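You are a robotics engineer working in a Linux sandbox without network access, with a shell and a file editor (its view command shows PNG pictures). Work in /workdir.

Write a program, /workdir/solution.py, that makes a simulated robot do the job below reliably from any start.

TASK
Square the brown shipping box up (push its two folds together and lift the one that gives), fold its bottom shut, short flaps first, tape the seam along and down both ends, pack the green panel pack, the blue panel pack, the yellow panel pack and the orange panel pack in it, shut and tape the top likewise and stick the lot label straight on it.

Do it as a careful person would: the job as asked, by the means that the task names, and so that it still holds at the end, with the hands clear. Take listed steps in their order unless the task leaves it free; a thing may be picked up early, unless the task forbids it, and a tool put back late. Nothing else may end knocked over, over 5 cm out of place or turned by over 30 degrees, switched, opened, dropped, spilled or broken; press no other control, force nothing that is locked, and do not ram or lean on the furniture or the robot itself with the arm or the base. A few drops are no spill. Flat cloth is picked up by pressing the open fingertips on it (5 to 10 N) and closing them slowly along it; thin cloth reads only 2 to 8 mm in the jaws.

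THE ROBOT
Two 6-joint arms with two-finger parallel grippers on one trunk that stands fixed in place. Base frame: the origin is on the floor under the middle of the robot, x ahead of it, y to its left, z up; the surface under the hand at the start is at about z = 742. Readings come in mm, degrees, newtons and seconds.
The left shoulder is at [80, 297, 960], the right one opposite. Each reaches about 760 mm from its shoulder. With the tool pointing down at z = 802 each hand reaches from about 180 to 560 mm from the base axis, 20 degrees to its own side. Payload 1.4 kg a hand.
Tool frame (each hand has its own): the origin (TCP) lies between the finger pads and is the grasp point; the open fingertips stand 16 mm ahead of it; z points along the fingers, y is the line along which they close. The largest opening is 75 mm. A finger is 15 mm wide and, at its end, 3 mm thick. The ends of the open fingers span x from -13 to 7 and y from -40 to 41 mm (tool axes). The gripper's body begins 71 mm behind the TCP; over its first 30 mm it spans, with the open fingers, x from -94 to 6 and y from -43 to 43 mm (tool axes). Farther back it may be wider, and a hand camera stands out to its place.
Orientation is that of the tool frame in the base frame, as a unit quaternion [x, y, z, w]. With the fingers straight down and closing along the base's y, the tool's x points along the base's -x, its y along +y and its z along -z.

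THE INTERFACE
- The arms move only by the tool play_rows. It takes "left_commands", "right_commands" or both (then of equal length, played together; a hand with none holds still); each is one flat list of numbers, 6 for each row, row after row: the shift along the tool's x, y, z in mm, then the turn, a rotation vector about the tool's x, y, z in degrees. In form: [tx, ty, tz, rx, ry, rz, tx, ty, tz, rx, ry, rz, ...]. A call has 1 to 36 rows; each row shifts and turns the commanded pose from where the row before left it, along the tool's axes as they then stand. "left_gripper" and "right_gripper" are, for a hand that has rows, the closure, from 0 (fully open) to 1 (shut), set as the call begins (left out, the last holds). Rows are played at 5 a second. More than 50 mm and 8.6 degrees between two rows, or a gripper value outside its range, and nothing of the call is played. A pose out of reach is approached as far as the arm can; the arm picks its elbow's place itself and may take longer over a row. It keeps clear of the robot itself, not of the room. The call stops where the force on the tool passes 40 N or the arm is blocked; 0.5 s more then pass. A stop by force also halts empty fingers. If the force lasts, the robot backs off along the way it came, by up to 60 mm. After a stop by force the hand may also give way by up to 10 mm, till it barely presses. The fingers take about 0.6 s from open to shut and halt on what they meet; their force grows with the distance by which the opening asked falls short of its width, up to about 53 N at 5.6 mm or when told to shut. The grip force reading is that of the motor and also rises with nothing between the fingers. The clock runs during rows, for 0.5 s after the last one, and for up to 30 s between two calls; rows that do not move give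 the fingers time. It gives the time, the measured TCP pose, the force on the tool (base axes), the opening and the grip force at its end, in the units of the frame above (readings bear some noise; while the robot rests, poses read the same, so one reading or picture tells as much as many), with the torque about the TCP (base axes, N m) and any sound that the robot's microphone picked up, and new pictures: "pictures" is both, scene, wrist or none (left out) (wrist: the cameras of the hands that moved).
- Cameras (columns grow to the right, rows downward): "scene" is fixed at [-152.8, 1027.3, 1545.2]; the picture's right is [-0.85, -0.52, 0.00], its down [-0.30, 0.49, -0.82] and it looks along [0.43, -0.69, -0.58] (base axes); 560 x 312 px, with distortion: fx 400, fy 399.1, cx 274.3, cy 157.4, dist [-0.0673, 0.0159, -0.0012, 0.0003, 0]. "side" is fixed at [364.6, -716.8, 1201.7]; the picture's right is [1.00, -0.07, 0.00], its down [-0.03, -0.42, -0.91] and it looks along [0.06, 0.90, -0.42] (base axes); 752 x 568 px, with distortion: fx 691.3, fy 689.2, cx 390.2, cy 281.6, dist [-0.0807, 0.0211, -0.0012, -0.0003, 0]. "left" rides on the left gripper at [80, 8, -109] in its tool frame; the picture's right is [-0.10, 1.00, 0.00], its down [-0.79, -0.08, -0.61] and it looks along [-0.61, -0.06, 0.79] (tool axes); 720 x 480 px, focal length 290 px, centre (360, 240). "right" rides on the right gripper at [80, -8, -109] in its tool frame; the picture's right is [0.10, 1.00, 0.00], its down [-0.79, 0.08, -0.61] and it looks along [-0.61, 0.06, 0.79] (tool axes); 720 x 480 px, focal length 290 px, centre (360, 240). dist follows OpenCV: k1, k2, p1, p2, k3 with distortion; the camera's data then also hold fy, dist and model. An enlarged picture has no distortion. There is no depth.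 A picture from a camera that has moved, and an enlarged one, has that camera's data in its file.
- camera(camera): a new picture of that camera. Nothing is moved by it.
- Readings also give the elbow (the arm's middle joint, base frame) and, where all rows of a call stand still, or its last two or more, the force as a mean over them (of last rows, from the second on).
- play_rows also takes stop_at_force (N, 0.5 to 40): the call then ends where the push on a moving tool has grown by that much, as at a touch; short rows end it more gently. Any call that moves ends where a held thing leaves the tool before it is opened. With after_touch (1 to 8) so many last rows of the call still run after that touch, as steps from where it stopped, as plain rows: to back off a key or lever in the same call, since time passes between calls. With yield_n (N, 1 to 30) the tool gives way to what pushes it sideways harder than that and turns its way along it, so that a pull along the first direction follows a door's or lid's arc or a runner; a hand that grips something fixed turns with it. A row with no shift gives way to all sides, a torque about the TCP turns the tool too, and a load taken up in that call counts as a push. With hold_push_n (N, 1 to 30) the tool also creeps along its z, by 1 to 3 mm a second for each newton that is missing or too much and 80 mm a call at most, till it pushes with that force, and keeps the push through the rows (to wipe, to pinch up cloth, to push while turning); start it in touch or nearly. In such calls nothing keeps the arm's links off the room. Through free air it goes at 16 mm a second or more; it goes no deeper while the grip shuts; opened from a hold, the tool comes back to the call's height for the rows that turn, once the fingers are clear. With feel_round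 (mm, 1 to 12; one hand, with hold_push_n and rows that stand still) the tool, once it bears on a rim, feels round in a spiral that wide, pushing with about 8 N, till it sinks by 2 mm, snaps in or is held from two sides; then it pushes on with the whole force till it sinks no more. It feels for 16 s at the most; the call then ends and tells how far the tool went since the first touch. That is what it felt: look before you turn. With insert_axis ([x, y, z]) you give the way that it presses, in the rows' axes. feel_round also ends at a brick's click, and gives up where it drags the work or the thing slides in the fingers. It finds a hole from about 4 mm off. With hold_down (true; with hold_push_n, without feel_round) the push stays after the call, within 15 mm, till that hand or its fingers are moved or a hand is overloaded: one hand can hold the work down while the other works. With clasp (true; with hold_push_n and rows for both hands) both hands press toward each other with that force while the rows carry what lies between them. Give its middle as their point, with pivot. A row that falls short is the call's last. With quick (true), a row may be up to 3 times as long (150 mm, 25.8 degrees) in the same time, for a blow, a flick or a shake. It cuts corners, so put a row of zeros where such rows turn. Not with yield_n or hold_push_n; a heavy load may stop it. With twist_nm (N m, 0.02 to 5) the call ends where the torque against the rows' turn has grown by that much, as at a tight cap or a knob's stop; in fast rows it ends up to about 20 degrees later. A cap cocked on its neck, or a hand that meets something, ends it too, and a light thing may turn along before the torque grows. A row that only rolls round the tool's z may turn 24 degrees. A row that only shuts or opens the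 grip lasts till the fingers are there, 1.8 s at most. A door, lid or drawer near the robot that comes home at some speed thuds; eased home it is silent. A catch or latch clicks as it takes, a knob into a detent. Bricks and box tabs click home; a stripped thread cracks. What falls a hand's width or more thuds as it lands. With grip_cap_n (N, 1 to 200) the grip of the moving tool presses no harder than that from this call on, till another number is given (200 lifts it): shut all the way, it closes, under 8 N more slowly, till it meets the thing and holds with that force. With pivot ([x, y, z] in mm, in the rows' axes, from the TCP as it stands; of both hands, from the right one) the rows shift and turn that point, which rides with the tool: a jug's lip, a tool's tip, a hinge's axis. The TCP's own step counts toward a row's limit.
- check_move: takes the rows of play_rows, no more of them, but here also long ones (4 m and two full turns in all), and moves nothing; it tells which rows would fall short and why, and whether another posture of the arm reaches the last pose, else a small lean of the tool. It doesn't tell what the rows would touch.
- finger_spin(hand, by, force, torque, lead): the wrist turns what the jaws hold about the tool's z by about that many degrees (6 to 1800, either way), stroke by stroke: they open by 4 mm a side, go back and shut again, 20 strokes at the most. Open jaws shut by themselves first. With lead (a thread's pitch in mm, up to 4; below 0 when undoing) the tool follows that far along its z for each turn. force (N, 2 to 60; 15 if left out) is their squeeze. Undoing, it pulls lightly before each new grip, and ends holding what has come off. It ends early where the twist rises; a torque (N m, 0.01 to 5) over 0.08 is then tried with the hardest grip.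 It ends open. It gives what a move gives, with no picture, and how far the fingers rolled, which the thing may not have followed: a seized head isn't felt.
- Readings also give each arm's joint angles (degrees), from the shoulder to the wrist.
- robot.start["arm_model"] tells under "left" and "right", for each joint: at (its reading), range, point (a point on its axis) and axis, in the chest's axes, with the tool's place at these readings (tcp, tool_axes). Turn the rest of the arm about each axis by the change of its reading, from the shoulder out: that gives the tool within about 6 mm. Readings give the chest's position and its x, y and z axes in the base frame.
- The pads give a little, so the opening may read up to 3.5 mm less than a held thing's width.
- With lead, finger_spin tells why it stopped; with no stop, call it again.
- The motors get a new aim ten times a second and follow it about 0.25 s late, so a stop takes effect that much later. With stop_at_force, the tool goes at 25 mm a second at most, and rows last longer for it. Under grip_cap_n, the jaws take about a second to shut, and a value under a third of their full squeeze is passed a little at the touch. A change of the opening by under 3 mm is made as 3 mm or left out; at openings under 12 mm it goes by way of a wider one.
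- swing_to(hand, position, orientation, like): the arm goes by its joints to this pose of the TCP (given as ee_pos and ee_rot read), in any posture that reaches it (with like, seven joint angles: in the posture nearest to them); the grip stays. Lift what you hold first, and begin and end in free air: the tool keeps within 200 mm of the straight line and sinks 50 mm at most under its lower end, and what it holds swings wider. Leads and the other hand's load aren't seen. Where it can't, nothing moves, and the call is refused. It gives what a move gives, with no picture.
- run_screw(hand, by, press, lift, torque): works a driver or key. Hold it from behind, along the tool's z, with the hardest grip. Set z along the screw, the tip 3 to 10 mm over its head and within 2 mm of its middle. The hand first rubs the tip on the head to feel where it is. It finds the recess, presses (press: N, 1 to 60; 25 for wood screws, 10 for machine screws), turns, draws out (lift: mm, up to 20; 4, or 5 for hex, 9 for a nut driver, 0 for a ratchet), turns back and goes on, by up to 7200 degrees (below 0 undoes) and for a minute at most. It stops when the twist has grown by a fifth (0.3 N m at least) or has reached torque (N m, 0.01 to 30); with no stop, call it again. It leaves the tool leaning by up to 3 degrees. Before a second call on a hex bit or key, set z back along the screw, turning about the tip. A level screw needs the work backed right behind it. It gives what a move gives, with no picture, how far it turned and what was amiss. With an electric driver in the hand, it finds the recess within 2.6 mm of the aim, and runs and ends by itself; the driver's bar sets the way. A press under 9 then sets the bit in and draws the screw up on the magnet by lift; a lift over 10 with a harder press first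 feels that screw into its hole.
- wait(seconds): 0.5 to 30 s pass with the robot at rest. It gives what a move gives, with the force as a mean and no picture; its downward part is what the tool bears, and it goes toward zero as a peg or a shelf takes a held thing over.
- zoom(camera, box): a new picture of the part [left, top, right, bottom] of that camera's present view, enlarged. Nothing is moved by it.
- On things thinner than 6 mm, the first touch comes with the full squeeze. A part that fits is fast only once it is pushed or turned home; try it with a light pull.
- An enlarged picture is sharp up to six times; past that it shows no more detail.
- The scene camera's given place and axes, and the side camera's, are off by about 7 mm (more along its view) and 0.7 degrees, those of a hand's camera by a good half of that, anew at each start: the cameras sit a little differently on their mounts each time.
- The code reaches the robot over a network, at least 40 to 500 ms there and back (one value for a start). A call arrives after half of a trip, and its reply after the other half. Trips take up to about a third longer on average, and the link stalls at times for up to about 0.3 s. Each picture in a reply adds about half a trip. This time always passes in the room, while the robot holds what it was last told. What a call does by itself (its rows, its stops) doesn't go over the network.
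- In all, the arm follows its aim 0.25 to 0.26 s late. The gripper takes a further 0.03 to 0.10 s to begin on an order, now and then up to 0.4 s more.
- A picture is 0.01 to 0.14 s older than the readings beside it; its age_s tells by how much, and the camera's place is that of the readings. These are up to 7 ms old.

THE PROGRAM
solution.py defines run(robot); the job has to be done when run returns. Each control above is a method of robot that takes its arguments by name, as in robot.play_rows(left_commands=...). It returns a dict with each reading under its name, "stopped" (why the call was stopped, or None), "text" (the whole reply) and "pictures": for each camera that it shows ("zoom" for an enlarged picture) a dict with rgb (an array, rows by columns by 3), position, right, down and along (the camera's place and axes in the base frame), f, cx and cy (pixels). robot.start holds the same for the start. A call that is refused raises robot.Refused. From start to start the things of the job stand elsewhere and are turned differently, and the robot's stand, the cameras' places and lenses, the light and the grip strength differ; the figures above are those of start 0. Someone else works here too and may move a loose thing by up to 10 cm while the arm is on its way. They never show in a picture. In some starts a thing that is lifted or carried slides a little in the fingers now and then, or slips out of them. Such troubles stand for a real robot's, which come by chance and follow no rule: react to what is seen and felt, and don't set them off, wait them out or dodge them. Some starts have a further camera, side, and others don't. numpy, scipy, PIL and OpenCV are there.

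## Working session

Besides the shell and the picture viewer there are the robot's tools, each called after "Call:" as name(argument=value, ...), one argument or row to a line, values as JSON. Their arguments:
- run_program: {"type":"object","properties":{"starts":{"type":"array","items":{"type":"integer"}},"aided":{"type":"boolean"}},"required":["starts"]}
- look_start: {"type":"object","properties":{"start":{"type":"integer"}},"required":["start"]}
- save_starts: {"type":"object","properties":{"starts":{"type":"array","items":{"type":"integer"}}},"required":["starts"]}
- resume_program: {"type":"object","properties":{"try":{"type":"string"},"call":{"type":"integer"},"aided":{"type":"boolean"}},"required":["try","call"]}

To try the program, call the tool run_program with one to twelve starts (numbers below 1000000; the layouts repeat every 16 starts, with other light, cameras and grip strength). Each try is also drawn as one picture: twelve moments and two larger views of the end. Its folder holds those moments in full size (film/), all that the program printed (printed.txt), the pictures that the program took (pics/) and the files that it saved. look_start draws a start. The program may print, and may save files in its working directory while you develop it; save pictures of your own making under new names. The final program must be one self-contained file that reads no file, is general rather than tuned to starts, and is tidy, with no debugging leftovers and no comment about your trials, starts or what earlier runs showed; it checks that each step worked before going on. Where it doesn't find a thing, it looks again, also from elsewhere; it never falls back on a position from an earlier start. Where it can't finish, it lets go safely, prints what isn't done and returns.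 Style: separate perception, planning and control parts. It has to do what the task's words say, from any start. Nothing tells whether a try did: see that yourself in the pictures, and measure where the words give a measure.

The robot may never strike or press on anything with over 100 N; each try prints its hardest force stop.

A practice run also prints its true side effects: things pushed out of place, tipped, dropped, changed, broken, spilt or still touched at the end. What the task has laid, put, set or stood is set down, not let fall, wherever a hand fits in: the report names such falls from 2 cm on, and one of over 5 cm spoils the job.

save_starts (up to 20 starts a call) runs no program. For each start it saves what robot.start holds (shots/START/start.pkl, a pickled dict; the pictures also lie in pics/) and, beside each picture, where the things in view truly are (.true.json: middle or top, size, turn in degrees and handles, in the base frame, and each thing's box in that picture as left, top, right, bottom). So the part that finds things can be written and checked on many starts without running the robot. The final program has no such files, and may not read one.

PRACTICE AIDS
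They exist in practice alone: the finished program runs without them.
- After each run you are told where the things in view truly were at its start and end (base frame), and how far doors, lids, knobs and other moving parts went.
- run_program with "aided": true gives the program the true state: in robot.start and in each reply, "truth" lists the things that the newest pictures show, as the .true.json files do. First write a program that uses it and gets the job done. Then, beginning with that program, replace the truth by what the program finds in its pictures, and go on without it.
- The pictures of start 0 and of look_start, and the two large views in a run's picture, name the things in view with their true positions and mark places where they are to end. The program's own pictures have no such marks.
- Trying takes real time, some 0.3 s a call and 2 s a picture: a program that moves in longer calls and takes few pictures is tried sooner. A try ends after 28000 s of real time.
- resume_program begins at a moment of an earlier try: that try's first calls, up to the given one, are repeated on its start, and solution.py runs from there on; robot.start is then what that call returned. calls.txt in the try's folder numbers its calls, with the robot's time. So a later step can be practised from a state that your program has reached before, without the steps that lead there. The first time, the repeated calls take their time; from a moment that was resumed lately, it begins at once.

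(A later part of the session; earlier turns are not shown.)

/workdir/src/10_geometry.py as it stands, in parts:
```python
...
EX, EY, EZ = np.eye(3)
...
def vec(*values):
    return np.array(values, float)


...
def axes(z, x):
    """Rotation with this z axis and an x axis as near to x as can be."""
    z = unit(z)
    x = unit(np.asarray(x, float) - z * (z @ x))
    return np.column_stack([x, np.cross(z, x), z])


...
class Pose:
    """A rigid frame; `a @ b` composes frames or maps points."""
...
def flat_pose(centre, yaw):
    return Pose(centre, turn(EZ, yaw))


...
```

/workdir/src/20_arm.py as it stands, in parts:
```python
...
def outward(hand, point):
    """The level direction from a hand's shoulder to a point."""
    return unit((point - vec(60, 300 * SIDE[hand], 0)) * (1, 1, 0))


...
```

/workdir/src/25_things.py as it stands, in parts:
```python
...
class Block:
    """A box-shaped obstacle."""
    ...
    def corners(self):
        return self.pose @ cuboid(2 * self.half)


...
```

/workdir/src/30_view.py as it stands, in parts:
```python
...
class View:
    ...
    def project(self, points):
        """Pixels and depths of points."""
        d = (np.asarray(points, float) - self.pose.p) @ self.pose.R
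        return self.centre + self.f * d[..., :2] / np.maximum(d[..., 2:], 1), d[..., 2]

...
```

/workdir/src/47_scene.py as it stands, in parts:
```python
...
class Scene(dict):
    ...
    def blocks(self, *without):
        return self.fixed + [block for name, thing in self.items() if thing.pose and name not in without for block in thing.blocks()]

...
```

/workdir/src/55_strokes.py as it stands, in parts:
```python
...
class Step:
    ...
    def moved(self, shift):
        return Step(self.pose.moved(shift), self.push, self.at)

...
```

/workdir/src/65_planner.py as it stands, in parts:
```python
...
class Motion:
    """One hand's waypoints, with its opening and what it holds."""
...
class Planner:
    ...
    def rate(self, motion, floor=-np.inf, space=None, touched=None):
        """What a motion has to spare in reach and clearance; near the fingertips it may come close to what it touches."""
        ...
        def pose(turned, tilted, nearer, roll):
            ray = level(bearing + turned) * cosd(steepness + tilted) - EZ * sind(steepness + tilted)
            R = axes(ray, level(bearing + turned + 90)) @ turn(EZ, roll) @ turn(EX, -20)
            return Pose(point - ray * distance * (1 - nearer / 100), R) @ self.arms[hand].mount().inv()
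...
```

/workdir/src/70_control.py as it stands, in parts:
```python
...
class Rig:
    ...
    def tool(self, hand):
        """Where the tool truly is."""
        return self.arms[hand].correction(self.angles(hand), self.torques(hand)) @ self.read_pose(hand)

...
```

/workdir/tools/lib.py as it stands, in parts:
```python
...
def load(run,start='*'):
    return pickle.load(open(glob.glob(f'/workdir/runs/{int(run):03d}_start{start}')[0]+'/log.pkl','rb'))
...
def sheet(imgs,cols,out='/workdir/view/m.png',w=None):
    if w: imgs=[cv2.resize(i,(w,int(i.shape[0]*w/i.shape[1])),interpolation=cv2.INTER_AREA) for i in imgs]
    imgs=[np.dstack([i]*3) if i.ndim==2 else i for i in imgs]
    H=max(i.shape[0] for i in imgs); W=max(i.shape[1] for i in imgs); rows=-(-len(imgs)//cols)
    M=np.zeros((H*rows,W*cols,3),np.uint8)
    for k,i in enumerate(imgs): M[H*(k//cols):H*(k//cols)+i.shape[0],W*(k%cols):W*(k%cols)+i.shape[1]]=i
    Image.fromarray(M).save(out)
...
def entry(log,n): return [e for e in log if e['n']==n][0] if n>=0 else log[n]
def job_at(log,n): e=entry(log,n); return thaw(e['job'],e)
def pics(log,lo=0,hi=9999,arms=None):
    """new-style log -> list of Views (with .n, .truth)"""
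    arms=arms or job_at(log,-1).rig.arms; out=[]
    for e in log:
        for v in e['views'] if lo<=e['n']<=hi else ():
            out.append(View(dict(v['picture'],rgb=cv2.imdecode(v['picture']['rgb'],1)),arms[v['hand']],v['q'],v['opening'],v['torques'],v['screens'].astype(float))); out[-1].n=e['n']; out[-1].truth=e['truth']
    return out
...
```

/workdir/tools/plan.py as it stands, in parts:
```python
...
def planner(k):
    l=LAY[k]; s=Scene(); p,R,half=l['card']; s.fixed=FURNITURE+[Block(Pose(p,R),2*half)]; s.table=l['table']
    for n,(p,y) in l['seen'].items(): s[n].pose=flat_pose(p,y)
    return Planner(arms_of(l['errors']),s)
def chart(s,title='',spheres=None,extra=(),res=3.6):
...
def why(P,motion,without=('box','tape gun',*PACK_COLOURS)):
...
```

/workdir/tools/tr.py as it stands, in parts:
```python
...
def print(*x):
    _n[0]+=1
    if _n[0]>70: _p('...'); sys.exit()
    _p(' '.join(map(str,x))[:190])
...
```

```bash
cd /workdir && grep -n "def pack_grips" -B12 -A45 src/55_strokes.py; cat tools/tr.py | head -50
```

```text
228-    wall, right, left, down = HALF_LENGTH + 12, (-5.5, 0, 0), (5.2, 0, 0), (0, 0, -6.5)
229-    return {
230-        'ready': [at(wall + 25, -TAB_DEPTH, 10)],
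231-        'up': [at(wall, -TAB_DEPTH, 10)] + [at(wall, -TAB_DEPTH, 10, right)] * 3 + [at(wall, -12, 10, right), at(wall, -12, 10)],
232-        'over': [at(wall + 1, 12, 10), at(114, 23, 10), at(94, 19, 10)] + [at(94, 16, 10, down)] * 3 + [at(45, 16, 5, down)],
233-        'along': [at(0, 14, -5, down), at(-30, 14, -12, down), at(-60, 14, -20, down), at(-101, 14, -38, down), at(-101, 14, -38)],
234-        'down': [at(-118, 16, -44), at(-wall - 3, 6, -48), at(-wall, -12, -48)] + [at(-wall, -12, -48, left)] * 3
235-                + [at(-wall, -TAB_DEPTH, -48, left)] * 2,
236-        'cut': [at(-wall, -TAB_DEPTH, -36, (4, 0, 0))] * 2 + [at(-wall, -TAB_DEPTH, -36), at(-wall - 25, 5 - TAB_DEPTH, -36)],
237-        'off': [at(-wall - 25, 50, -36)]}
238-
239-
240:def pack_grips(thing, hand, tilts):
241-    """Ways to hold a pack across its width, as tool poses in its frame; a tilt takes the fingers farther out or in."""
242-    out = outward(hand, thing.pose.p) @ thing.pose.R
243-    return [Pose((way * 4, 0, -4), axes(np.clip(out * np.tan(np.radians(tilt)), (-1, -.2, 0), (1, .2, 0)) - EZ, way * EX))
244-            for tilt in tilts for way in (1, -1)]
245-
246-
247-def nudging_path(thing, way, distance, R):
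248-    """The shut fingertips' way down behind a pack and along one of its axes with it, pushing low so that it does not tip."""
249-    point, normal = thing.pose @ (-way * thing.size / 2 + EZ * (14 - thing.size[2])), thing.pose.R @ way
250-    start, end = touch(point, normal, R, 0, 7), touch(point + normal * distance, normal, R, 0, 7)
251-    return [start.moved(EZ * 45), start, touch(point + normal * distance, normal, R, .7), end, end.moved(EZ * 45)]
252-
253-
254-def withdrawn(tool, height):
255-    """A tool pose raised in the plane of its fingers, so that they keep off what lies between them."""
256-    return tool.moved(height * (EZ - tool.R[:, 1] * tool.R[2, 1]))
257-
258-
259-def packing_path(box, hand, load, slot, tilt, apex):
260-    """The tool's way in between the upright flaps and down till the pack stands in its slot, leaning to an apex over the box's middle."""
261-    def holding(R, x, y, z):
262-        corners = (load.grip.inv() @ cuboid(*load.thing.bulk[0])) @ (box.R @ R).T
263-        return at_height(Pose(box @ (x, y, 0) - corners.mean(0), box.R @ R), z - corners[:, 2].min())
264-    (x, y, floor), inward, rim = slot, SIDE[hand] * EX, box.p[2]
265-    entering, upright = lean(inward + EY * .6, tilt, -inward), axes((x, y, -apex), -inward)
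266-    return [holding(entering, x / 2, y * .7, rim + FLAP + 8), holding(Pose(R=upright).blend(Pose(R=entering), .25).R, x, y * .9, rim - 20),
267-            holding(upright, x, y, max(rim - 55, floor + 10)), holding(upright, x, y, floor + 8), holding(upright, x, y, floor - 3)]
268-
269-
270-def label_grip(bearing, way, tilt=0):
271-    """The tool in the label's frame, pinching its free end from this bearing."""
272-    toward = level(90 - bearing)
273-    z = toward * cosd(tilt) - EZ * sind(tilt)
274-    return Pose(LABEL_PINCH - EX * .4 * bearing - z * 8, axes(z, way * np.cross(EZ, toward)))
275-
276-
277-def backed(tool, distance, up=0):
278-    """A tool pose drawn back on the level."""
279-    return tool.moved(EZ * up - unit(tool.R[:, 2] * (1, 1, 0)) * distance)
280-
281-
282-def peeling_path(label, grip):
283-    """The tool's way to the label's free end, and off the feeder with it."""
284-    pinch = label @ grip
285-    return [backed(pinch, 30), pinch] + [pinch.moved(label.R @ way) for way in ((0, -15, 20), (0, -25, 45), (0, -25, 75))]
#!/usr/bin/env python3
# tr.py RUN START [from [to]] [-a] [-t name,name]: trace of a run (RUN 0 = dry); default only calls with news
import sys,glob,pickle,numpy as np
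a=[x for x in sys.argv[1:]]; allc='-a' in a; names=[]
if '-t' in a: i=a.index('-t'); names=a[i+1].split(','); del a[i:i+2]
hands='-h' in a
a=[x for x in a if x[0]!='-']
d=glob.glob(('/tmp/dry' if int(a[0])==0 else '/workdir/runs')+f'/{int(a[0]):03d}_start{a[1]}')[0]; L=pickle.load(open(d+'/log.pkl','rb'))
def num(x,end=0):
    if x[0]!='@': return int(x)
    return next((e['n'] for e in L if any(s.startswith(f'STEP {int(x[1:])+end} ') for s in e['say'])),9999)
lo=num(a[2]) if len(a)>2 else 0; hi=num(a[3],1) if len(a)>3 else 9999
def box(T):
    if 'box' not in T: return ''
    g=lambda n:'%.0f'%T['box '+n]['now'] if 'box '+n in T else '?'
    b=T['box']; o='box(%.0f,%.0f,%.0f)y%.0f t%.0f'%(*b['centre'],b['yaw'],b['tilt'])
    if 'box back wall' in T and b['tilt']>45: o='mid(%.0f,%.0f,%.0f)y%.0f t%.0f'%(*(np.add(b['centre'],T['box back wall']['centre'])/2),b['yaw'],b['tilt'])
    return o+' w'+g('right wall')+' B'+'/'.join(g(s+' bottom flap') for s in('left','right','front','back'))+' T'+'/'.join(g(s+' top flap') for s in('left','right','front','back'))
def thing(T,n): return ' '.join('%s(%.0f,%.0f,%.0f)y%.0f t%.0f'%(n,*(t.get('handles') or [t['centre']])[0],t['yaw'],t['tilt']) for k,t in T.items() if n in k and 'yaw' in t and 'centre' in t)
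last=None
_p=print; _n=[0]
def print(*x):
    _n[0]+=1
    if _n[0]>70: _p('...'); sys.exit()
    _p(' '.join(map(str,x))[:190])
for e in L:
    if not lo<=e['n']<=hi: continue
    st=' '.join(box(e['truth']) if n=='box' else thing(e['truth'],n) for n in names or ['box'])
    snd=[f'{k}:{str(v)[:70]}' for k,v in e.items() if 'sound' in k or 'reach' in k or k=='stopped' and v]
    say=[s for s in e['say'] if allc or not s.startswith('need look')]
    if allc or st!=last or snd or say or e.get('cpu',0)>8:
        h=' '.join('%s%s F%s w%s'%(k[0],np.round(e[k+'_ee_pos']).astype(int).tolist(),np.round(e[k+'_force']).astype(int).tolist(),e[k+'_width']) for k in('left','right') if k+'_commands' in e['args']).replace(', ',',') if hands else ''
        print(e['n'],'%.0fs'%e.get('time',0),'>'.join(e['where'][-3:]),''.join(k[0].upper() for k in e['args'] if 'commands' in k),'cpu%.0f'%e['cpu'] if e.get('cpu',0)>2 else '',h,st if st!=last else '',*snd)
        if say: print('      ',' | '.join(s.replace('overshoot ','ov ') for s in say)) if len(say)<3 else [print('      ',s) for s in say]
    last=st
```

```bash
cd /workdir && cat tools/plan.py; sed -n 1,60p tools/lib.py; cat tools/freeing.py; grep -n "ANY_TILT\|^UPRIGHT" src/*.py | head -4; ls runs/084_start147 | head
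```

```text
exec(open('/workdir/tools/lib.py').read())
LAY=pickle.load(open('/workdir/tools/layouts.pkl','rb'))
def planner(k):
    l=LAY[k]; s=Scene(); p,R,half=l['card']; s.fixed=FURNITURE+[Block(Pose(p,R),2*half)]; s.table=l['table']
    for n,(p,y) in l['seen'].items(): s[n].pose=flat_pose(p,y)
    return Planner(arms_of(l['errors']),s)
def chart(s,title='',spheres=None,extra=(),res=3.6):
    im=np.full((int(720/res),int(1440/res),3),255,np.uint8); px=lambda P:np.round(np.column_stack([640-np.asarray(P)[:,1],800-np.asarray(P)[:,0]])/res).astype(np.int32)
    cv2.fillConvexPoly(im,px(s.table),(205,235,215))
    for x in range(100,800,100): im[px([(x,0)])[0,1],::4]=120
    for y in range(-700,601,100): im[::4,px([(0,y)])[0,0]]=120 if y else 0
    for x in spheres if spheres is not None else (): cv2.circle(im,tuple(px([x])[0].tolist()),int(x[3]/res),(255,150,255),1)
    c=s.fixed[2]; cv2.polylines(im,[px(c.pose@np.array([(-28,-235,-165),(-28,235,-165)]))],False,(0,0,0),2)
    for n,t in s.items():
        for b in t.blocks() if t.pose else (): cv2.fillConvexPoly(im,cv2.convexHull(px(b.corners())),{'box':MC['card'],'tape gun':(255,0,0),'lot label':(90,90,90),**MC}[n])
    for b in extra: cv2.polylines(im,[cv2.convexHull(px(b.corners()))],True,(0,0,255),1)
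    cv2.putText(im,str(title),(3,15),0,.5,(0,0,0)); return im
def why(P,motion,without=('box','tape gun',*PACK_COLOURS)):
    r=P.rate(motion); worst=(r,'reach')
    obs={'table':P.scene.fixed[:1],'trunk':P.scene.fixed[1:2],'card':P.scene.fixed[2:3],**{n:t.blocks() for n,t in P.scene.items() if n not in without and t.pose}}
    for k,st in enumerate(motion.steps):
        sp=P.spheres(motion,st)
        for n,b in obs.items():
            g=Space(b).gaps(sp); i=g.argmin(); part='fing' if i<38 else 'body' if i<53 else 'cam' if i<59 else 'load' if i<len(sp)-17 else 'wrist' if i<len(sp)-13 else 'arm'
            worst=min(worst,(g[i],'%s/%s@%d'%(n.split()[-1],part,k)))
    return worst
SPOTS={k:{a:(Pose(*b) if isinstance(b,tuple) else b) for a,b in v.items()} for i in '01' for k,v in pickle.load(open('/workdir/tools/spots%s.pkl'%i,'rb')).items()}
# offline helpers: exec the src modules, load logs, build Views
import glob,pickle,sys,os,json,time
for _f in sorted(glob.glob('/workdir/src/*.py')): exec(compile(open(_f).read(),_f,'exec'))
np.set_printoptions(precision=1, suppress=True, linewidth=200)
from PIL import Image
def load(run,start='*'):
    return pickle.load(open(glob.glob(f'/workdir/runs/{int(run):03d}_start{start}')[0]+'/log.pkl','rb'))
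def arms_of(errors):
    arms={h:Arm(h) for h in HANDS}
    for h in HANDS: arms[h].errors=np.array(errors[h],float)
    return arms
def views_of(log,arms=None):
    """{call: View} for hand pictures and their zooms"""
    arms=arms or arms_of(log[-1]['errors']); out={}; last=None
    for k,e in enumerate(log):
        if 'left_joint angles' in e: last=e
        elif last is None: last=e['read']
        for c,p in (e.get('pictures') or {}).items():
            h=c if c in HANDS else None
            if c=='zoom':
                h=[h for h in HANDS if np.linalg.norm(np.array(p['position'])-last[h+'_ee_pos'])<150]; h=h[0] if h else None
            if h: out[(e.get('n',k),c)]=View(p,arms[h],np.array(last[h+'_joint angles'])[[0,1,3,4,5,6]],last[h+'_width'])
    for a in arms.values():
        g=[v.rgb[400:450,200:500].mean((0,1)) for (n,c),v in out.items() if v.arm is a and c!='zoom']
        if g: a.grey=np.mean(g,0)
    return out
def ortho(view,frame,xr,yr,res=.5):
    xs=np.arange(*xr,res); ys=np.arange(yr[1],yr[0],-res); X,Y=np.meshgrid(xs,ys)
    px,d=view.project(frame@np.stack([X,Y,0*X],-1)); px[d<5]=-10
    return cv2.remap(view.rgb,px.astype(np.float32),None,cv2.INTER_LINEAR)
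def grid(img,xr,yr,res=.5,step=20):
    img=img.copy()
    for x in range(int(np.ceil(xr[0]/step))*step,int(xr[1]),step):
        c=int((x-xr[0])/res); img[::3,c]=(0,255,255); cv2.putText(img,str(x),(c+1,10),0,.33,(255,255,0))
    for y in range(int(np.ceil(yr[0]/step))*step,int(yr[1]),step):
        r=int((yr[1]-y)/res)-1; img[r,::3]=(0,255,255); cv2.putText(img,str(y),(0,r-1),0,.33,(255,255,0))
    return img
def sheet(imgs,cols,out='/workdir/view/m.png',w=None):
    if w: imgs=[cv2.resize(i,(w,int(i.shape[0]*w/i.shape[1])),interpolation=cv2.INTER_AREA) for i in imgs]
    imgs=[np.dstack([i]*3) if i.ndim==2 else i for i in imgs]
    H=max(i.shape[0] for i in imgs); W=max(i.shape[1] for i in imgs); rows=-(-len(imgs)//cols)
    M=np.zeros((H*rows,W*cols,3),np.uint8)
    for k,i in enumerate(imgs): M[H*(k//cols):H*(k//cols)+i.shape[0],W*(k%cols):W*(k%cols)+i.shape[1]]=i
    Image.fromarray(M).save(out)
def triangulate(pairs):
    A=np.zeros((3,3)); b=np.zeros(3)
    for v,px in pairs:
        d=v.rays(px); P=np.eye(3)-np.outer(d,d); A+=P; b+=P@v.pose.p
    p=np.linalg.solve(A,b); return p,[round(float(np.linalg.norm(v.project(p)[0]-px)),1) for v,px in pairs]
def draw(view,shape,s,img=None,col=(255,0,255)):
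    img=view.rgb.copy() if img is None else img
    for parts in shape.layers(*s.joints).values():
        for p in parts:
            px,d=view.project(s.pose@p)
            if d.min()>10: cv2.polylines(img,[cv2.convexHull(np.round(px*8).astype(np.int32))],True,col,1,cv2.LINE_AA,3)
    return img
MC=dict(table=(0,70,40),neutral=(110,110,110),green=(0,255,0),card=(200,160,110),red=(255,0,0),orange=(255,128,0),yellow=(255,255,0),blue=(0,80,255),white=(255,255,255))
def classes(v):
    im=np.zeros_like(v.rgb)
    for k,c in MC.items(): im[v.masks[k]>0]=c
exec(open('tools/plan.py').read())
for k,state,c,p,R in pickle.load(open('tools/displaced.pkl','rb')):
    P=planner(k); s=P.scene; S=SPOTS[k]
    form,pose=dict(flat=(sleeve(),s['box'].pose),tube=(sleeve(88),S['goal']@Pose(EX*S['shift'])),standing=(standing_box(UPRIGHT_RIM),at_height(S['spot'],UPRIGHT_RIM)))[state]
    s.put(form,pose); s[c].pose=Pose(p,R); hand='left' if p[1]>S['spot'].p[1] else 'right'
    sc=P.pack_grip(s[c],hand,ANY_TILT)[1]
    if sc>-8: continue
    t=time.time()
    try:
        goal,m=P.freeing(s[c],hand); s[c].pose=goal; print(k,state,c,round(sc),'->',goal.p-p,round(P.pack_grip(s[c],hand,ANY_TILT)[1]),round(P.rate(m,space=P.over_table(c))),'%.1fs'%(time.time()-t))
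    except Setback as e: print(k,state,c,round(sc),e)
src/25_things.py:10:UPRIGHT_RIM, UPTURNED_RIM = MAT_Z + WALL + 1, MAT_Z + WALL + FLAP
src/55_strokes.py:11:UPRIGHT, ANY_TILT = (0,), (0, 12, -12, 25, -25, 40, -40)
src/65_planner.py:255:            grips = pack_grips(thing, hand, ANY_TILT) if score > floor else ()
src/90_job.py:72:        if self.plan.pack_grip(self.scene[colour], hand, ANY_TILT)[1] < -8:
calls.txt
film
film.png
log.pkl
pics
printed.txt
solution.py
```

```bash
cd /workdir && cat src/20_arm.py; sed -n 1,75p src/55_strokes.py
```

```text
# ======================================================================================
# Arm kinematics
# ======================================================================================

JOINT_RANGE = np.array([[-148, 173], [-88, 118], [22, 166], [-88, 88], [2, 178], [-118, 118]], float)
JOINT_FLEX = vec(0, .05, .03, .4, .6, .2)       # degrees per N m
JOINT_GIVE = vec(.716, .716, .716, 5.73, 5.73, 5.73)       # degrees per N m by which a motor trails its command
JOINT_PLAY = vec(0, 0, 0, .1, .1, .06)          # degrees, taken up by gravity
UPPER_ARM, FOREARM, WRIST_LINK, HAND_LENGTH, HAND_OFFSET = 264.0, np.hypot(60, 245), 74.1, 166.25, 44.0
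WIDEST = 75.0
CAMERA_MOUNT = {
    'left': Pose((81.2, 9.15, -110.05), axes((-.6092, -.059, .7908), (-.0967, .9953, 0))),
    'right': Pose((80.1, -7.85, -109.2), axes((-.6091, .0602, .7908), (.098, .9952, 0)))}


def outward(hand, point):
    """The level direction from a hand's shoulder to a point."""
    return unit((point - vec(60, 300 * SIDE[hand], 0)) * (1, 1, 0))


class Arm:
    """One arm: its nominal kinematics, and how far the real one departs from its readings."""

    def __init__(self, hand):
        self.hand, s = hand, SIDE[hand]
        self.side = s
        self.points = np.array([[60, 300 * s, 919.1], [80, 300 * s, 960], [80, 300 * s, 1224], [20, 300 * s, 1469],
                                [-19.5, 300 * s, 1543.1], [20, 264.8 * s, 1543.1]])
        self.axes = np.array([[0, 0, -s], [0, 1, 0], [0, 1, 0], [0, 1, 0], [-s, 0, 0], [0, 1, 0]], float)
        self.zero_tool = Pose((64, 133.8 * s, 1543.1), axes((0, -s, 0), EX))
        self.errors = np.zeros(15)      # joint offsets (6), base shift (3), camera shift (3), camera turn (3)
        self.grey = vec(55, 55, 55)     # how its camera shows its own grey gripper

    def chain(self, q):
        """Nominal tool pose, and a point on and the direction of each joint's axis."""
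        R, t, points, directions = np.eye(3), np.zeros(3), [], []
        for point, axis, angle in zip(self.points, self.axes, q):
            points.append(R @ point + t)
            directions.append(R @ axis)
            R = R @ from_rotvec(axis * angle)
            t = points[-1] - R @ point
        return Pose(t, R) @ self.zero_tool, np.array(points), np.array(directions)

    def forward(self, q):
        return self.chain(q)[0]

    def command(self, q):
        """The pose to ask for so as to get these angles, as far as the joints go."""
        return self.forward(np.clip(q, *JOINT_RANGE.T))

    def inverse(self, pose):
        """Nominal joint angles (elbow up) and the arm's spare length; below 0 is out of reach."""
        s = self.side
        wrist = pose.p - HAND_OFFSET * pose.R[:, 0] - HAND_LENGTH * pose.R[:, 2] - vec(60, 300 * s, 960)
        azimuth = heading(wrist)
        x, _, z = (turn(EZ, -azimuth) @ pose.R).T
        pitch = np.degrees(np.arctan2(z[0], z[2]))
        pitch += 360 * (pitch < -70)
        out = np.hypot(wrist[0], wrist[1]) - 20 - WRIST_LINK * sind(pitch)
        up = wrist[2] - WRIST_LINK * cosd(pitch)
        span = np.hypot(out, up)
        bend = np.arccos(np.clip((span ** 2 - UPPER_ARM ** 2 - FOREARM ** 2) / (2 * UPPER_ARM * FOREARM), -1, 1))
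        shoulder = np.degrees(np.arctan2(out, up) - np.arctan2(FOREARM * np.sin(bend), UPPER_ARM + FOREARM * np.cos(bend)))
        elbow = np.degrees(bend + np.arctan2(60, 245))
        x0 = vec(cosd(pitch), 0, -sind(pitch))
        q = vec(-s * azimuth, shoulder, elbow, pitch - shoulder - elbow, np.degrees(np.arccos(np.clip(-s * z[1], -1, 1))),
                -s * np.degrees(np.arctan2(np.cross(x0, x) @ z, x0 @ x)))
        return q, UPPER_ARM + FOREARM - span

    def bend(self, q):
        """True minus read joint angles: offsets, and flex and play under the arm's own weight."""
        tool, points, directions = self.chain(q)
        wrist = tool @ (-HAND_OFFSET, 0, -HAND_LENGTH)
        centres = np.array([points[0], (points[1] + points[2]) / 2, (points[2] + points[3]) / 2, (points[3] + wrist) / 2,
                            wrist, tool @ (-36, 0, -91)])
        weights = vec(0, 12.2, 8.3, 4.5, 3.4, 4.9)
        lever = np.cumsum((weights[:, None] * centres)[::-1], 0)[::-1] - np.cumsum(weights[::-1])[::-1, None] * points
        torque = (lever[:, 0] * directions[:, 1] - lever[:, 1] * directions[:, 0]) / 1000
        return self.errors[:6] + JOINT_FLEX * torque + JOINT_PLAY * np.tanh(torque / .03)

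    def torques(self, q, forces):
        """Joint torques from outside forces, each given as (point in the tool frame, force)."""
        tool, points, directions = self.chain(q)
        return sum(((np.cross(tool @ at - points, force) * directions).sum(1) / 1000 for at, force in forces), np.zeros(6))

    def correction(self, q, torques=0):
        """The motion that takes anything read on the hand at these angles to its true place."""
        return self.forward(q + self.bend(q) + JOINT_FLEX * torques).moved(self.errors[6:9]) @ self.forward(q).inv()

    def mount(self):
        nominal = CAMERA_MOUNT[self.hand]
        return Pose(nominal.p + self.errors[9:12], from_rotvec(self.errors[12:15]) @ nominal.R)

    def angles_for(self, pose, forces=()):
        """The angles to ask for so that the tool truly has this pose under these forces, and their margin to the limits."""
        true, spare = self.inverse(pose.moved(-self.errors[6:9]))
        q = true - self.bend(true)
        if forces:
            q = q - (JOINT_FLEX + JOINT_GIVE) * self.torques(true, forces)
        return q, min((q - JOINT_RANGE[:, 0]).min(), (JOINT_RANGE[:, 1] - q).min(), spare / 2)

    def pose_at(self, q, forces=()):
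        """Where the tool truly comes to rest when these angles are asked for."""
        true = q
        for _ in range(3):
            true = q + self.bend(true) + (JOINT_FLEX + JOINT_GIVE) * self.torques(true, forces)
        return self.forward(true).moved(self.errors[6:9])


# ======================================================================================
# Planning: where the fingers go for each piece of work
# ======================================================================================

FINGERTIP, TIP_FRONT, TIP_MIDDLE, TIP_BACK = vec(0, 0, 16), vec(5, 0, 16), vec(-3, 0, 16), vec(-8, 0, 16)
TAPING_YAW = -48.0
CLASP_FORCE = 6.0
HOOK_OPENING, LABEL_OPENING, FLAP_OPENING = 32.0, 34.0, {'left': 30.0, 'right': 0.0}
WORK_GRIP = Pose((45, 0, 0), turn(EZ, 180) @ DOWN)      # the tool in the gun's frame
CARRY_GRIPS = [Pose((15, 0, 0), turn(EY, -tilt) @ DOWN) for tilt in (0, 12, 25)]
UPRIGHT, ANY_TILT = (0,), (0, 12, -12, 25, -25, 40, -40)
TAB_DEPTH = 43.0
PACK_SLOTS = ((-3, 30, 0), (-3, -30, 0), (-16, 30, 1), (-16, -30, 1))       # x, y and layer in the box


class Step:
    """A true tool pose, with the force that a point of the tool is to exert there."""

    def __init__(self, pose, push=(0, 0, 0), at=FINGERTIP):
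        self.pose, self.push, self.at = pose, np.array(push, float), np.array(at, float)

    def blend(self, other, part):
        at = other.at if not self.push.any() else self.at if not other.push.any() else self.at + (other.at - self.at) * part
        return Step(self.pose.blend(other.pose, part), self.push + (other.push - self.push) * part, at)

    def moved(self, shift):
        return Step(self.pose.moved(shift), self.push, self.at)

    def forces(self, load=None):
        """The outside forces on the tool, each as (point in the tool frame, force)."""
        return [(self.at, -self.push)] * bool(self.push.any()) + ([(load.centre, -EZ * load.thing.weight)] if load else [])


def as_step(goal):
    return goal if isinstance(goal, Step) else Step(goal)


class Load:
    """A thing in a hand; `grip` is the tool's pose in the thing's frame."""

    def __init__(self, thing, grip):
        self.thing, self.grip = thing, grip
        self.centre, self.spheres = grip.inv() @ thing.centre, placed_spheres(grip.inv(), thing.spheres)


def lean(toward, angle, x):
    """The tool pointing down, its tip leaning by this angle toward a level direction."""
    return axes(-EZ * cosd(angle) + unit(toward) * sind(angle), x)


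def tip_step(frame, point, R, at=FINGERTIP, push=(0, 0, 0)):
    """A point of the tool at a place, with an attitude and a push, all given in a thing's frame."""
    return Step(frame @ Pose(np.asarray(point, float) - R @ at, R), frame.R @ push, at)


def touch(point, normal, R, force=0, away=0, drag=(0, 0, 0)):
    """The shut fingertips pressing on a surface along its inward normal, or standing off from it."""
    lead = (cuboid((16, 5, 0)) @ (normal @ R)).max()
    return tip_step(Pose(), point - normal * (away + lead), R, TIP_MIDDLE, normal * force + drag)


def attitudes(toward, leans=(50, 35, 20), sways=(0, 20, -20, 35, -35, 50, -50)):
    """Attitudes of a tool that points down and leans toward a level direction."""
    return [axes(-EZ + toward * np.tan(np.radians(a)) + np.cross(EZ, toward) * np.tan(np.radians(b)), turn(EZ, spin) @ -toward)
            for a in leans for b in sways for spin in (0, 45, -45, 90, -90, 135, -135, 180)]


def dragging_path(flat, goal, hand, force=8):
    """One hand's part in drawing the flat box over the table, with a fingertip on top that is steep enough to take it along."""
    def at(part, force=0, away=0, drag=(0, 0, 0)):
        spot = flat.blend(goal, part) @ point
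        return touch(spot, -EZ, lean(outward(hand, spot), 12, -outward(hand, spot)), force, away, drag)
    point = (-50, -25, 9) if hand == 'left' else (170, -25, 11)
    way = goal @ point - flat @ point
    drag = way / (np.linalg.norm(way) + 10) * force * .45
```

```bash
cd /workdir && cat tools/displaced.py; cat tools/sub.py; cat > /tmp/a.py <<'E'
exec(open('/workdir/tools/plan.py').read())
ims=[]
for k in range(16):
    P=planner(k); ims.append(chart(P.scene,k))
sheet(ims,4)
# all observed moves of packs by "someone"
for d in sorted(glob.glob('/workdir/runs/0[78][0-9]_start*')):
    try: L=pickle.load(open(d+'/log.pkl','rb'))
    except Exception: continue
    last={}
    for e in L:
        for k,t in (e.get('truth') or {}).items():
            if 'pack' in k and 'centre' in t:
                p=np.array(t['centre'])
                if k in last and np.linalg.norm(p-last[k][0])>25 and abs(p[2]-760)<2 and abs(last[k][0][2]-760)<2:
                    print(d[-12:],e['n'],'>'.join(e['where'][-2:]),k.split()[0],last[k][0][:2],round(last[k][1]),'->',p[:2],round(t['yaw']),round(np.linalg.norm(p-last[k][0])))
                last[k]=p,t['yaw']
E
timeout 550 python3 /tmp/a.py | tail -60
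```

```text
exec(open('tools/plan.py').read())
rng=np.random.default_rng(0); ims=[]; tot={}; CASES=[]
for k in sorted(LAY):
    P=planner(k); s=P.scene; S=SPOTS[k]; flat=s['box'].pose
    for state,(form,pose) in dict(flat=(sleeve(),flat),tube=(sleeve(88),S['goal']@Pose(EX*S['shift'])),standing=(standing_box(UPRIGHT_RIM),at_height(S['spot'],UPRIGHT_RIM))).items():
        s.put(form,pose)
        for c in PACK_COLOURS:
            home=s[c].pose
            for i in range(3):
                for _ in range(50):
                    p=home.moved(level(rng.uniform(0,360))*rng.uniform(40,100)); sp=placed_spheres(p,s[c].spheres)
                    if s.inset(sp)>10 and Space(s.blocks(c)[1:]).gaps(sp).min()>3: break
                else: continue
                s[c].pose=p; hand='left' if p.p[1]>S['spot'].p[1] else 'right'
                sc=P.pack_grip(s[c],hand,(0,12,-12,25,-25,40,-40))[1]
                tot.setdefault(state,[]).append(sc)
                if sc<-3:
                    ims.append(chart(s,'%d %s %s %.0f'%(k,state,c,sc),res=5)); CASES.append((k,state,c,p.p,p.R))
            s[c].pose=home
for st,v in tot.items(): v=np.array(v); print(st,len(v),(v<-10).mean(),(v<-3).mean())
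pickle.dump(CASES,open('/workdir/tools/displaced.pkl','wb'))
sheet(ims[::max(1,len(ims)//30)][:30],5)
def sub(p,a,b):
    import glob
    p=glob.glob('/workdir/src/%s*'%p)[0] if '/' not in p else p; s=open(p).read(); assert s.count(a)==1,(p,s.count(a),a); open(p,'w').write(s.replace(a,b))
def swap(p,start,end,new):
    """replace from `start` up to (not including) `end`"""
    import glob
    p=glob.glob('/workdir/src/%s*'%p)[0] if '/' not in p else p; s=open(p).read(); assert s.count(start)==1,(p,s.count(start),start); a=s.index(start); b=s.index(end,a+1) if end else len(s); open(p,'w').write(s[:a]+new+s[b:])
/072_start71 46 take_pack>take blue [550.  85.] -9 -> [624.  71.] -10 75
/073_start69 43 go>travel orange [ 535. -287.] 172 -> [ 574. -295.] 173 40
/075_start89 83 take_pack>take green [378. 298.] 1 -> [477. 310.] 0 100
/081_start84 120 move_pack>free_pack blue [359. 122.] 125 -> [384. 137.] 133 29
083_start110 55 take_pack>take yellow [ 414. -341.] -29 -> [ 366. -384.] -33 64
083_start110 56 take>settle yellow [ 366. -384.] -33 -> [ 342. -407.] -37 33
/083_start96 426 take_pack>take yellow [ 370. -219.] 10 -> [ 300. -271.] 10 87
084_start135 151 take_pack>take blue [550.  85.] -9 -> [649. 100.] -10 100
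084_start141 313 take>look green [425. 203.] -175 -> [507. 211.] -176 82
084_start142 53 take>look yellow [ 402. -349.] -31 -> [ 336. -385.] -38 75
```

View /workdir/view/m.png

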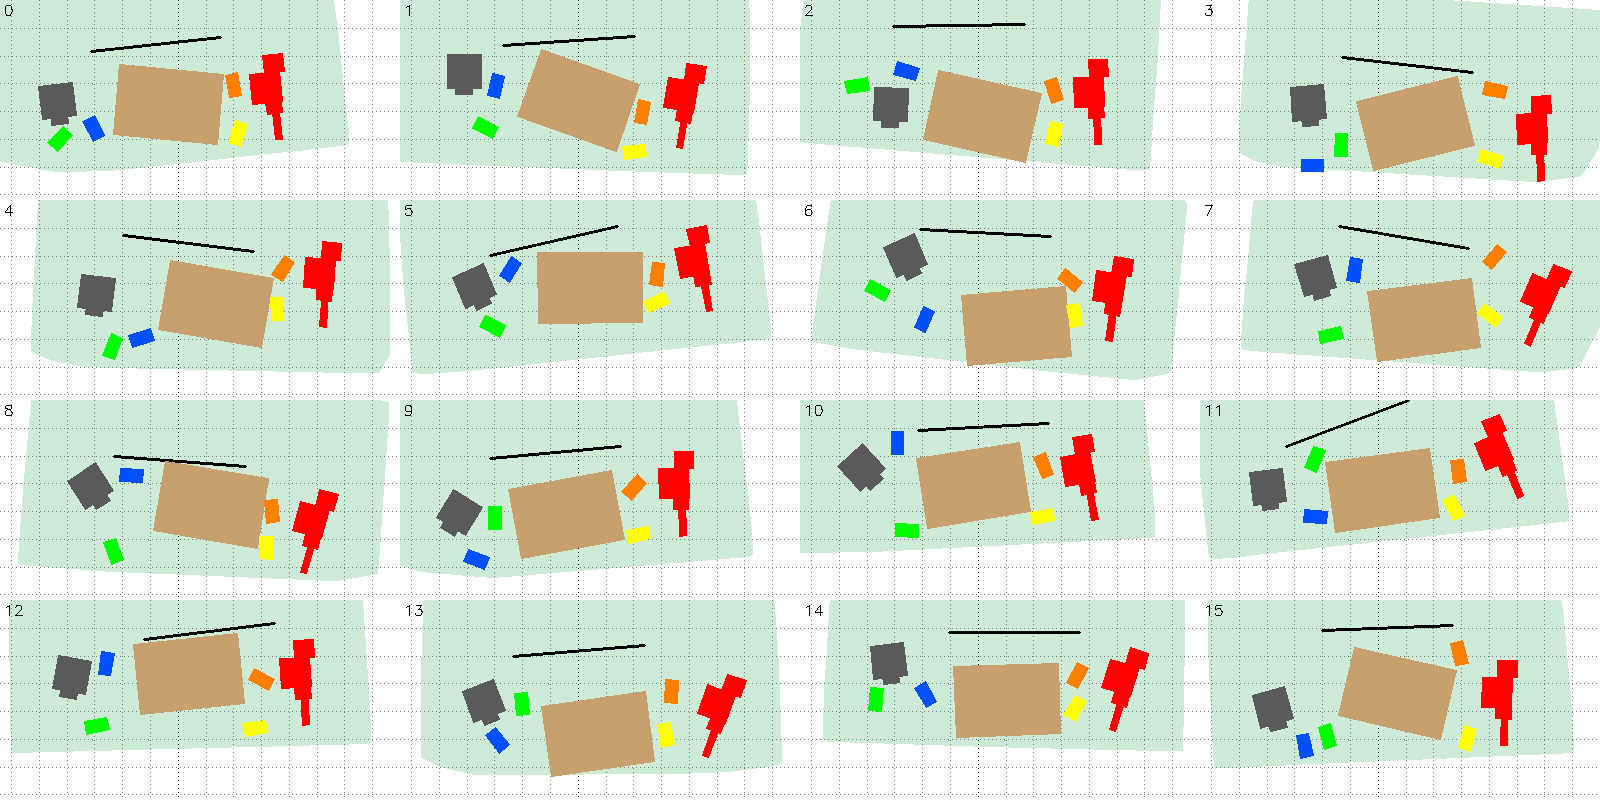

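```bash
cd /workdir && sed -n 60,120p tools/lib.py; cat > /tmp/a.py <<'E'
exec(open('/workdir/tools/plan.py').read())
L=load(84,147); J=job_at(L,306); P=J.plan; t=P.scene['blue']; t.pose=flat_pose((204.5,238.8,780),90.3)
print(t.pose.p,t.pose.yaw)
out=outward('left',t.pose.p)@t.pose.R; print(out*10)
for side in (0,.2,.3,.4,.5,.6):
  for al in (0,.3,-.3,.6,-.6):
    row=[]
    for way in (1,-1):
        g=Pose((way*4,0,-4),axes(vec(al,side,-1),way*EX)); tool=t.pose@g
        m=Motion('left',[tool,tool.moved(EZ*55)],58)
        P.scene.fixed[0]=Block(Pose((0,0,-500)),(1,1,1))
        w=why(P,m,('blue',)); row.append('%5.1f %-14s reach %5.1f'%(w[0],w[1],P.rate(m)))
    print(side,al,(tool.R[:,2]*10),*row)
print([ (k,v) for k,v in entry(L,308).items() if 'reach' in k], entry(L,308)['left_ee_pos'],entry(L,308)['left_joint angles'])
E
timeout 550 python3 /tmp/a.py | tail -40
```

```text
    for k,c in MC.items(): im[v.masks[k]>0]=c
    im[v.clear==0]//=3; return im
import io,zlib
class Spy: pass
def thaw(b,reading=None):
    class U(pickle.Unpickler):
        def persistent_load(s,n): return reading if n=='<reading>' else None if n[0]=='<' else globals()[n]
    return U(io.BytesIO(zlib.decompress(b))).load()
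def entry(log,n): return [e for e in log if e['n']==n][0] if n>=0 else log[n]
def job_at(log,n): e=entry(log,n); return thaw(e['job'],e)
def pics(log,lo=0,hi=9999,arms=None):
    """new-style log -> list of Views (with .n, .truth)"""
    arms=arms or job_at(log,-1).rig.arms; out=[]
    for e in log:
        for v in e['views'] if lo<=e['n']<=hi else ():
            out.append(View(dict(v['picture'],rgb=cv2.imdecode(v['picture']['rgb'],1)),arms[v['hand']],v['q'],v['opening'],v['torques'],v['screens'].astype(float))); out[-1].n=e['n']; out[-1].truth=e['truth']
    return out
def tagged(v,img=None):
    img=(v.rgb if img is None else img).copy(); cv2.putText(img,'%d %s'%(v.n,v.arm.hand[0]),(5,470),0,1,(255,255,0),2); return img
[204.5 238.8 780. ] 90.3
[-3.9 -9.2  0. ]
0 0 [  0.   0. -10.] -17.7 trunk/fing@0   reach  20.0 -17.9 trunk/fing@0   reach   0.9
0 0.3 [-0.   2.9 -9.6] -17.8 trunk/fing@0   reach  20.0 -18.2 trunk/fing@0   reach  -8.4
0 -0.3 [ 0.  -2.9 -9.6] -17.3 trunk/fing@0   reach   2.5 -18.4 trunk/fing@0   reach  -1.0
0 0.6 [-0.   5.1 -8.6] -17.7 trunk/fing@0   reach  20.0 -55.8 reach          reach -55.8
0 -0.6 [ 0.  -5.1 -8.6] -17.3 trunk/fing@0   reach  -2.2 -18.5 trunk/fing@1   reach  11.9
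0.2 0 [-2.  -0.  -9.8]  -5.8 trunk/fing@0   reach  20.0  -6.3 trunk/fing@0   reach  20.0
0.2 0.3 [-1.9  2.8 -9.4] -10.0 trunk/fing@0   reach  20.0  -5.9 trunk/fing@0   reach  11.4
0.2 -0.3 [-1.9 -2.8 -9.4]  -6.0 trunk/fing@0   reach  20.0 -11.0 trunk/fing@0   reach  20.0
0.2 0.6 [-1.7  5.1 -8.5] -14.5 trunk/fing@1   reach  20.0 -27.2 reach          reach -27.2
0.2 -0.6 [-1.7 -5.1 -8.5]  -6.9 trunk/fing@0   reach  20.0 -15.6 trunk/fing@1   reach  20.0
0.3 0 [-2.9 -0.  -9.6]  -3.2 trunk/fing@1   reach  20.0  -3.2 trunk/fing@1   reach  20.0
0.3 0.3 [-2.8  2.7 -9.2]  -5.9 trunk/fing@0   reach  20.0  -3.3 trunk/fing@1   reach  19.6
0.3 -0.3 [-2.7 -2.8 -9.2]  -3.3 trunk/fing@1   reach  20.0  -6.9 trunk/fing@0   reach  20.0
0.3 0.6 [-2.5  5.  -8.3] -12.3 trunk/fing@1   reach  20.0 -14.8 reach          reach -14.8
0.3 -0.6 [-2.5 -5.  -8.3]  -3.1 trunk/fing@1   reach  20.0 -13.4 trunk/fing@1   reach  20.0
0.4 0 [-3.7 -0.  -9.3]  -3.4 trunk/fing@1   reach  20.0  -3.4 trunk/fing@1   reach  20.0
0.4 0.3 [-3.6  2.7 -8.9]  -3.9 trunk/fing@1   reach  20.0  -3.5 trunk/fing@1   reach  20.0
0.4 -0.3 [-3.6 -2.7 -8.9]  -3.5 trunk/fing@1   reach  20.0  -4.0 trunk/fing@1   reach  20.0
0.4 0.6 [-3.3  4.8 -8.1]  -9.7 trunk/fing@1   reach  20.0  -3.8 reach          reach  -3.8
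0.4 -0.6 [-3.2 -4.9 -8.1]  -3.3 trunk/fing@1   reach  20.0 -10.7 trunk/fing@1   reach  20.0
0.5 0 [-4.5 -0.  -8.9]  -3.3 trunk/fing@1   reach  20.0  -3.2 trunk/fing@1   reach  20.0
0.5 0.3 [-4.3  2.6 -8.6]  -3.9 trunk/fing@1   reach  20.0  -3.4 trunk/fing@1   reach  20.0
0.5 -0.3 [-4.3 -2.6 -8.6]  -3.4 trunk/fing@1   reach  20.0  -4.0 trunk/fing@1   reach  20.0
0.5 0.6 [-4.   4.7 -7.9]  -6.9 box/wrist@0    reach  20.0  -3.2 trunk/fing@1   reach   6.0
0.5 -0.6 [-3.9 -4.7 -7.9]  -3.1 trunk/fing@1   reach  20.0  -7.7 trunk/fing@1   reach  20.0
0.6 0 [-5.1 -0.  -8.6]  -3.0 trunk/fing@1   reach  20.0  -2.9 trunk/fing@1   reach  20.0
0.6 0.3 [-5.   2.5 -8.3]  -3.7 trunk/fing@1   reach  20.0  -3.1 trunk/fing@1   reach  20.0
0.6 -0.3 [-5.  -2.5 -8.3]  -3.1 trunk/fing@1   reach  20.0  -3.7 trunk/fing@1   reach  20.0
0.6 0.6 [-4.6  4.6 -7.6] -10.8 box/wrist@0    reach  20.0  -2.8 trunk/fing@1   reach  14.5
0.6 -0.6 [-4.6 -4.6 -7.6]  -2.8 trunk/fing@1   reach  20.0  -4.3 trunk/fing@1   reach  20.0
[('left hand out of reach, approached as far as the arm can', "row 1 (row 1: the arm would meet the robot's body; short by 3.0 mm and 0.0 degrees)")] [213.9, 231.4, 813.2] [11.7, -3.5, 0.0, 149.6, 42.3, 92.3, 102.8]
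```

```bash
cd /workdir && python3 tools/tr.py 84 135 150 175 -a -h -t blue,feeder | cut -c1-200 | grep -v "^   " | head -30; cat > /tmp/a.py <<'E'
exec(open('/workdir/tools/plan.py').read())
L=load(84,135); J=job_at(L,[e['n'] for e in L if e.get('job') and e['n']>158][0]); s=J.scene
print({k:v for k,v in L[5]['truth'].items() if 'feeder' in k or 'label' in k} or [v for e in L for k,v in e['truth'].items() if 'feeder' in k][0])
ims=[]
for v in pics(L,0,160):
    px,d=v.project(s['lot label'].pose.p)
    if d>50 and d<420 and 100<px[0]<620 and 50<px[1]<330:
        im=v.rgb.copy(); C=v.project(s['lot label'].blocks()[0].corners())[0]
        for i in range(8):
            for j in (1,2,4):
                cv2.line(im,tuple(C[i].astype(int).tolist()),tuple(C[i^j].astype(int).tolist()),(255,0,255),1)
        x,y=px.astype(int); im=np.pad(im,((150,150),(150,150),(0,0)))[y+30:y+270,x:x+300]; ims.append(cv2.resize(im,None,fx=1.7,fy=1.7))
sheet(ims[::max(1,len(ims)//6)][:6],3)
E
timeout 550 python3 /tmp/a.py | tail -40
```

```text
150 315s move_pack>take_pack>take    blue(550,85,760)y-9 t0 feeder(529,224,777)y-74 t0
151 318s move_pack>take_pack>take L  l[546,86,824] F[3,-2,0] w72.4 blue(649,100,760)y-10 t0 feeder(529,224,777)y-74 t0
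152 319s take_pack>take>settle L  l[545,85,814] F[-3,1,1] w72.4 
153 320s take_pack>take>settle L  l[547,84,818] F[2,-2,0] w72.4 
154 321s take_pack>take>shift L  l[549,80,785] F[-2,0,0] w72.4 
155 322s take_pack>take>settle L  l[545,79,780] F[1,0,1] w72.4 
156 323s take_pack>take>settle L  l[545,79,779] F[-1,0,1] w72.4 
157 329s take_pack>take>grip L  l[544,80,777] F[0,0,0] w0.0 
158 331s take_pack>take>grip L  l[544,80,777] F[0,0,0] w58.0 
159 332s move_pack>take_pack>take L  l[545,81,852] F[0,1,-2] w58.0 
160 334s move_box>make_room>recover LR  l[530,88,895] F[0,0,0] w58.0 r[357,-230,1046] F[-2,0,-1] w75.1 
161 335s take>go>travel L  l[544,81,857] F[5,-2,0] w58.0 
162 336s take_pack>take>look L  l[543,82,854] F[1,0,0] w58.0 
163 336s move_pack>take_pack>take    
164 340s take>go>travel L  l[643,95,862] F[5,-2,0] w58.0 
165 340s take_pack>take>look L  l[643,96,862] F[0,-1,0] w58.0 
166 340s move_pack>take_pack>take    
167 344s move_pack>take_pack>take L  l[645,105,826] F[-1,1,0] w72.0 
168 345s take_pack>take>settle L  l[646,104,824] F[1,-1,0] w72.0 
169 346s take_pack>take>settle L  l[645,105,820] F[-1,0,1] w72.0 
170 347s take_pack>take>shift L  l[647,100,796] F[0,2,7] w72.0 
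171 351s take_pack>take>grip L  l[647,98,797] F[0,0,5] w45.5 blue(649,101,760)y-9 t0 feeder(529,224,777)y-74 t0
172 353s take_pack>take>grip L  l[647,99,798] F[-1,0,1] w57.6 
173 354s move_pack>take_pack>take L  l[643,99,856] F[0,0,0] w57.6 
174 356s move_box>make_room>recover LR  l[623,108,895] F[2,0,0] w57.6 r[353,-236,1056] F[-1,1,0] w75.1 
175 357s take>go>travel L  l[641,103,863] F[-5,1,-1] w57.6 
{'lot label': {'name': 'lot label', 'centre': [493.0, 214.0, 815.0], 'size': [60.0, 90.0, 0.0], 'yaw': -74.0, 'tilt': 0, 'foot_top_z': [814.0, 816.0]}, 'label feeder': {'name': 'label feeder', 'centre': [529.0, 224.0, 777.0], 'size': [120.0, 118.0, 75.0], 'yaw': -74.0, 'tilt': 0, 'foot_top_z': [740.0, 815.0]}}
```

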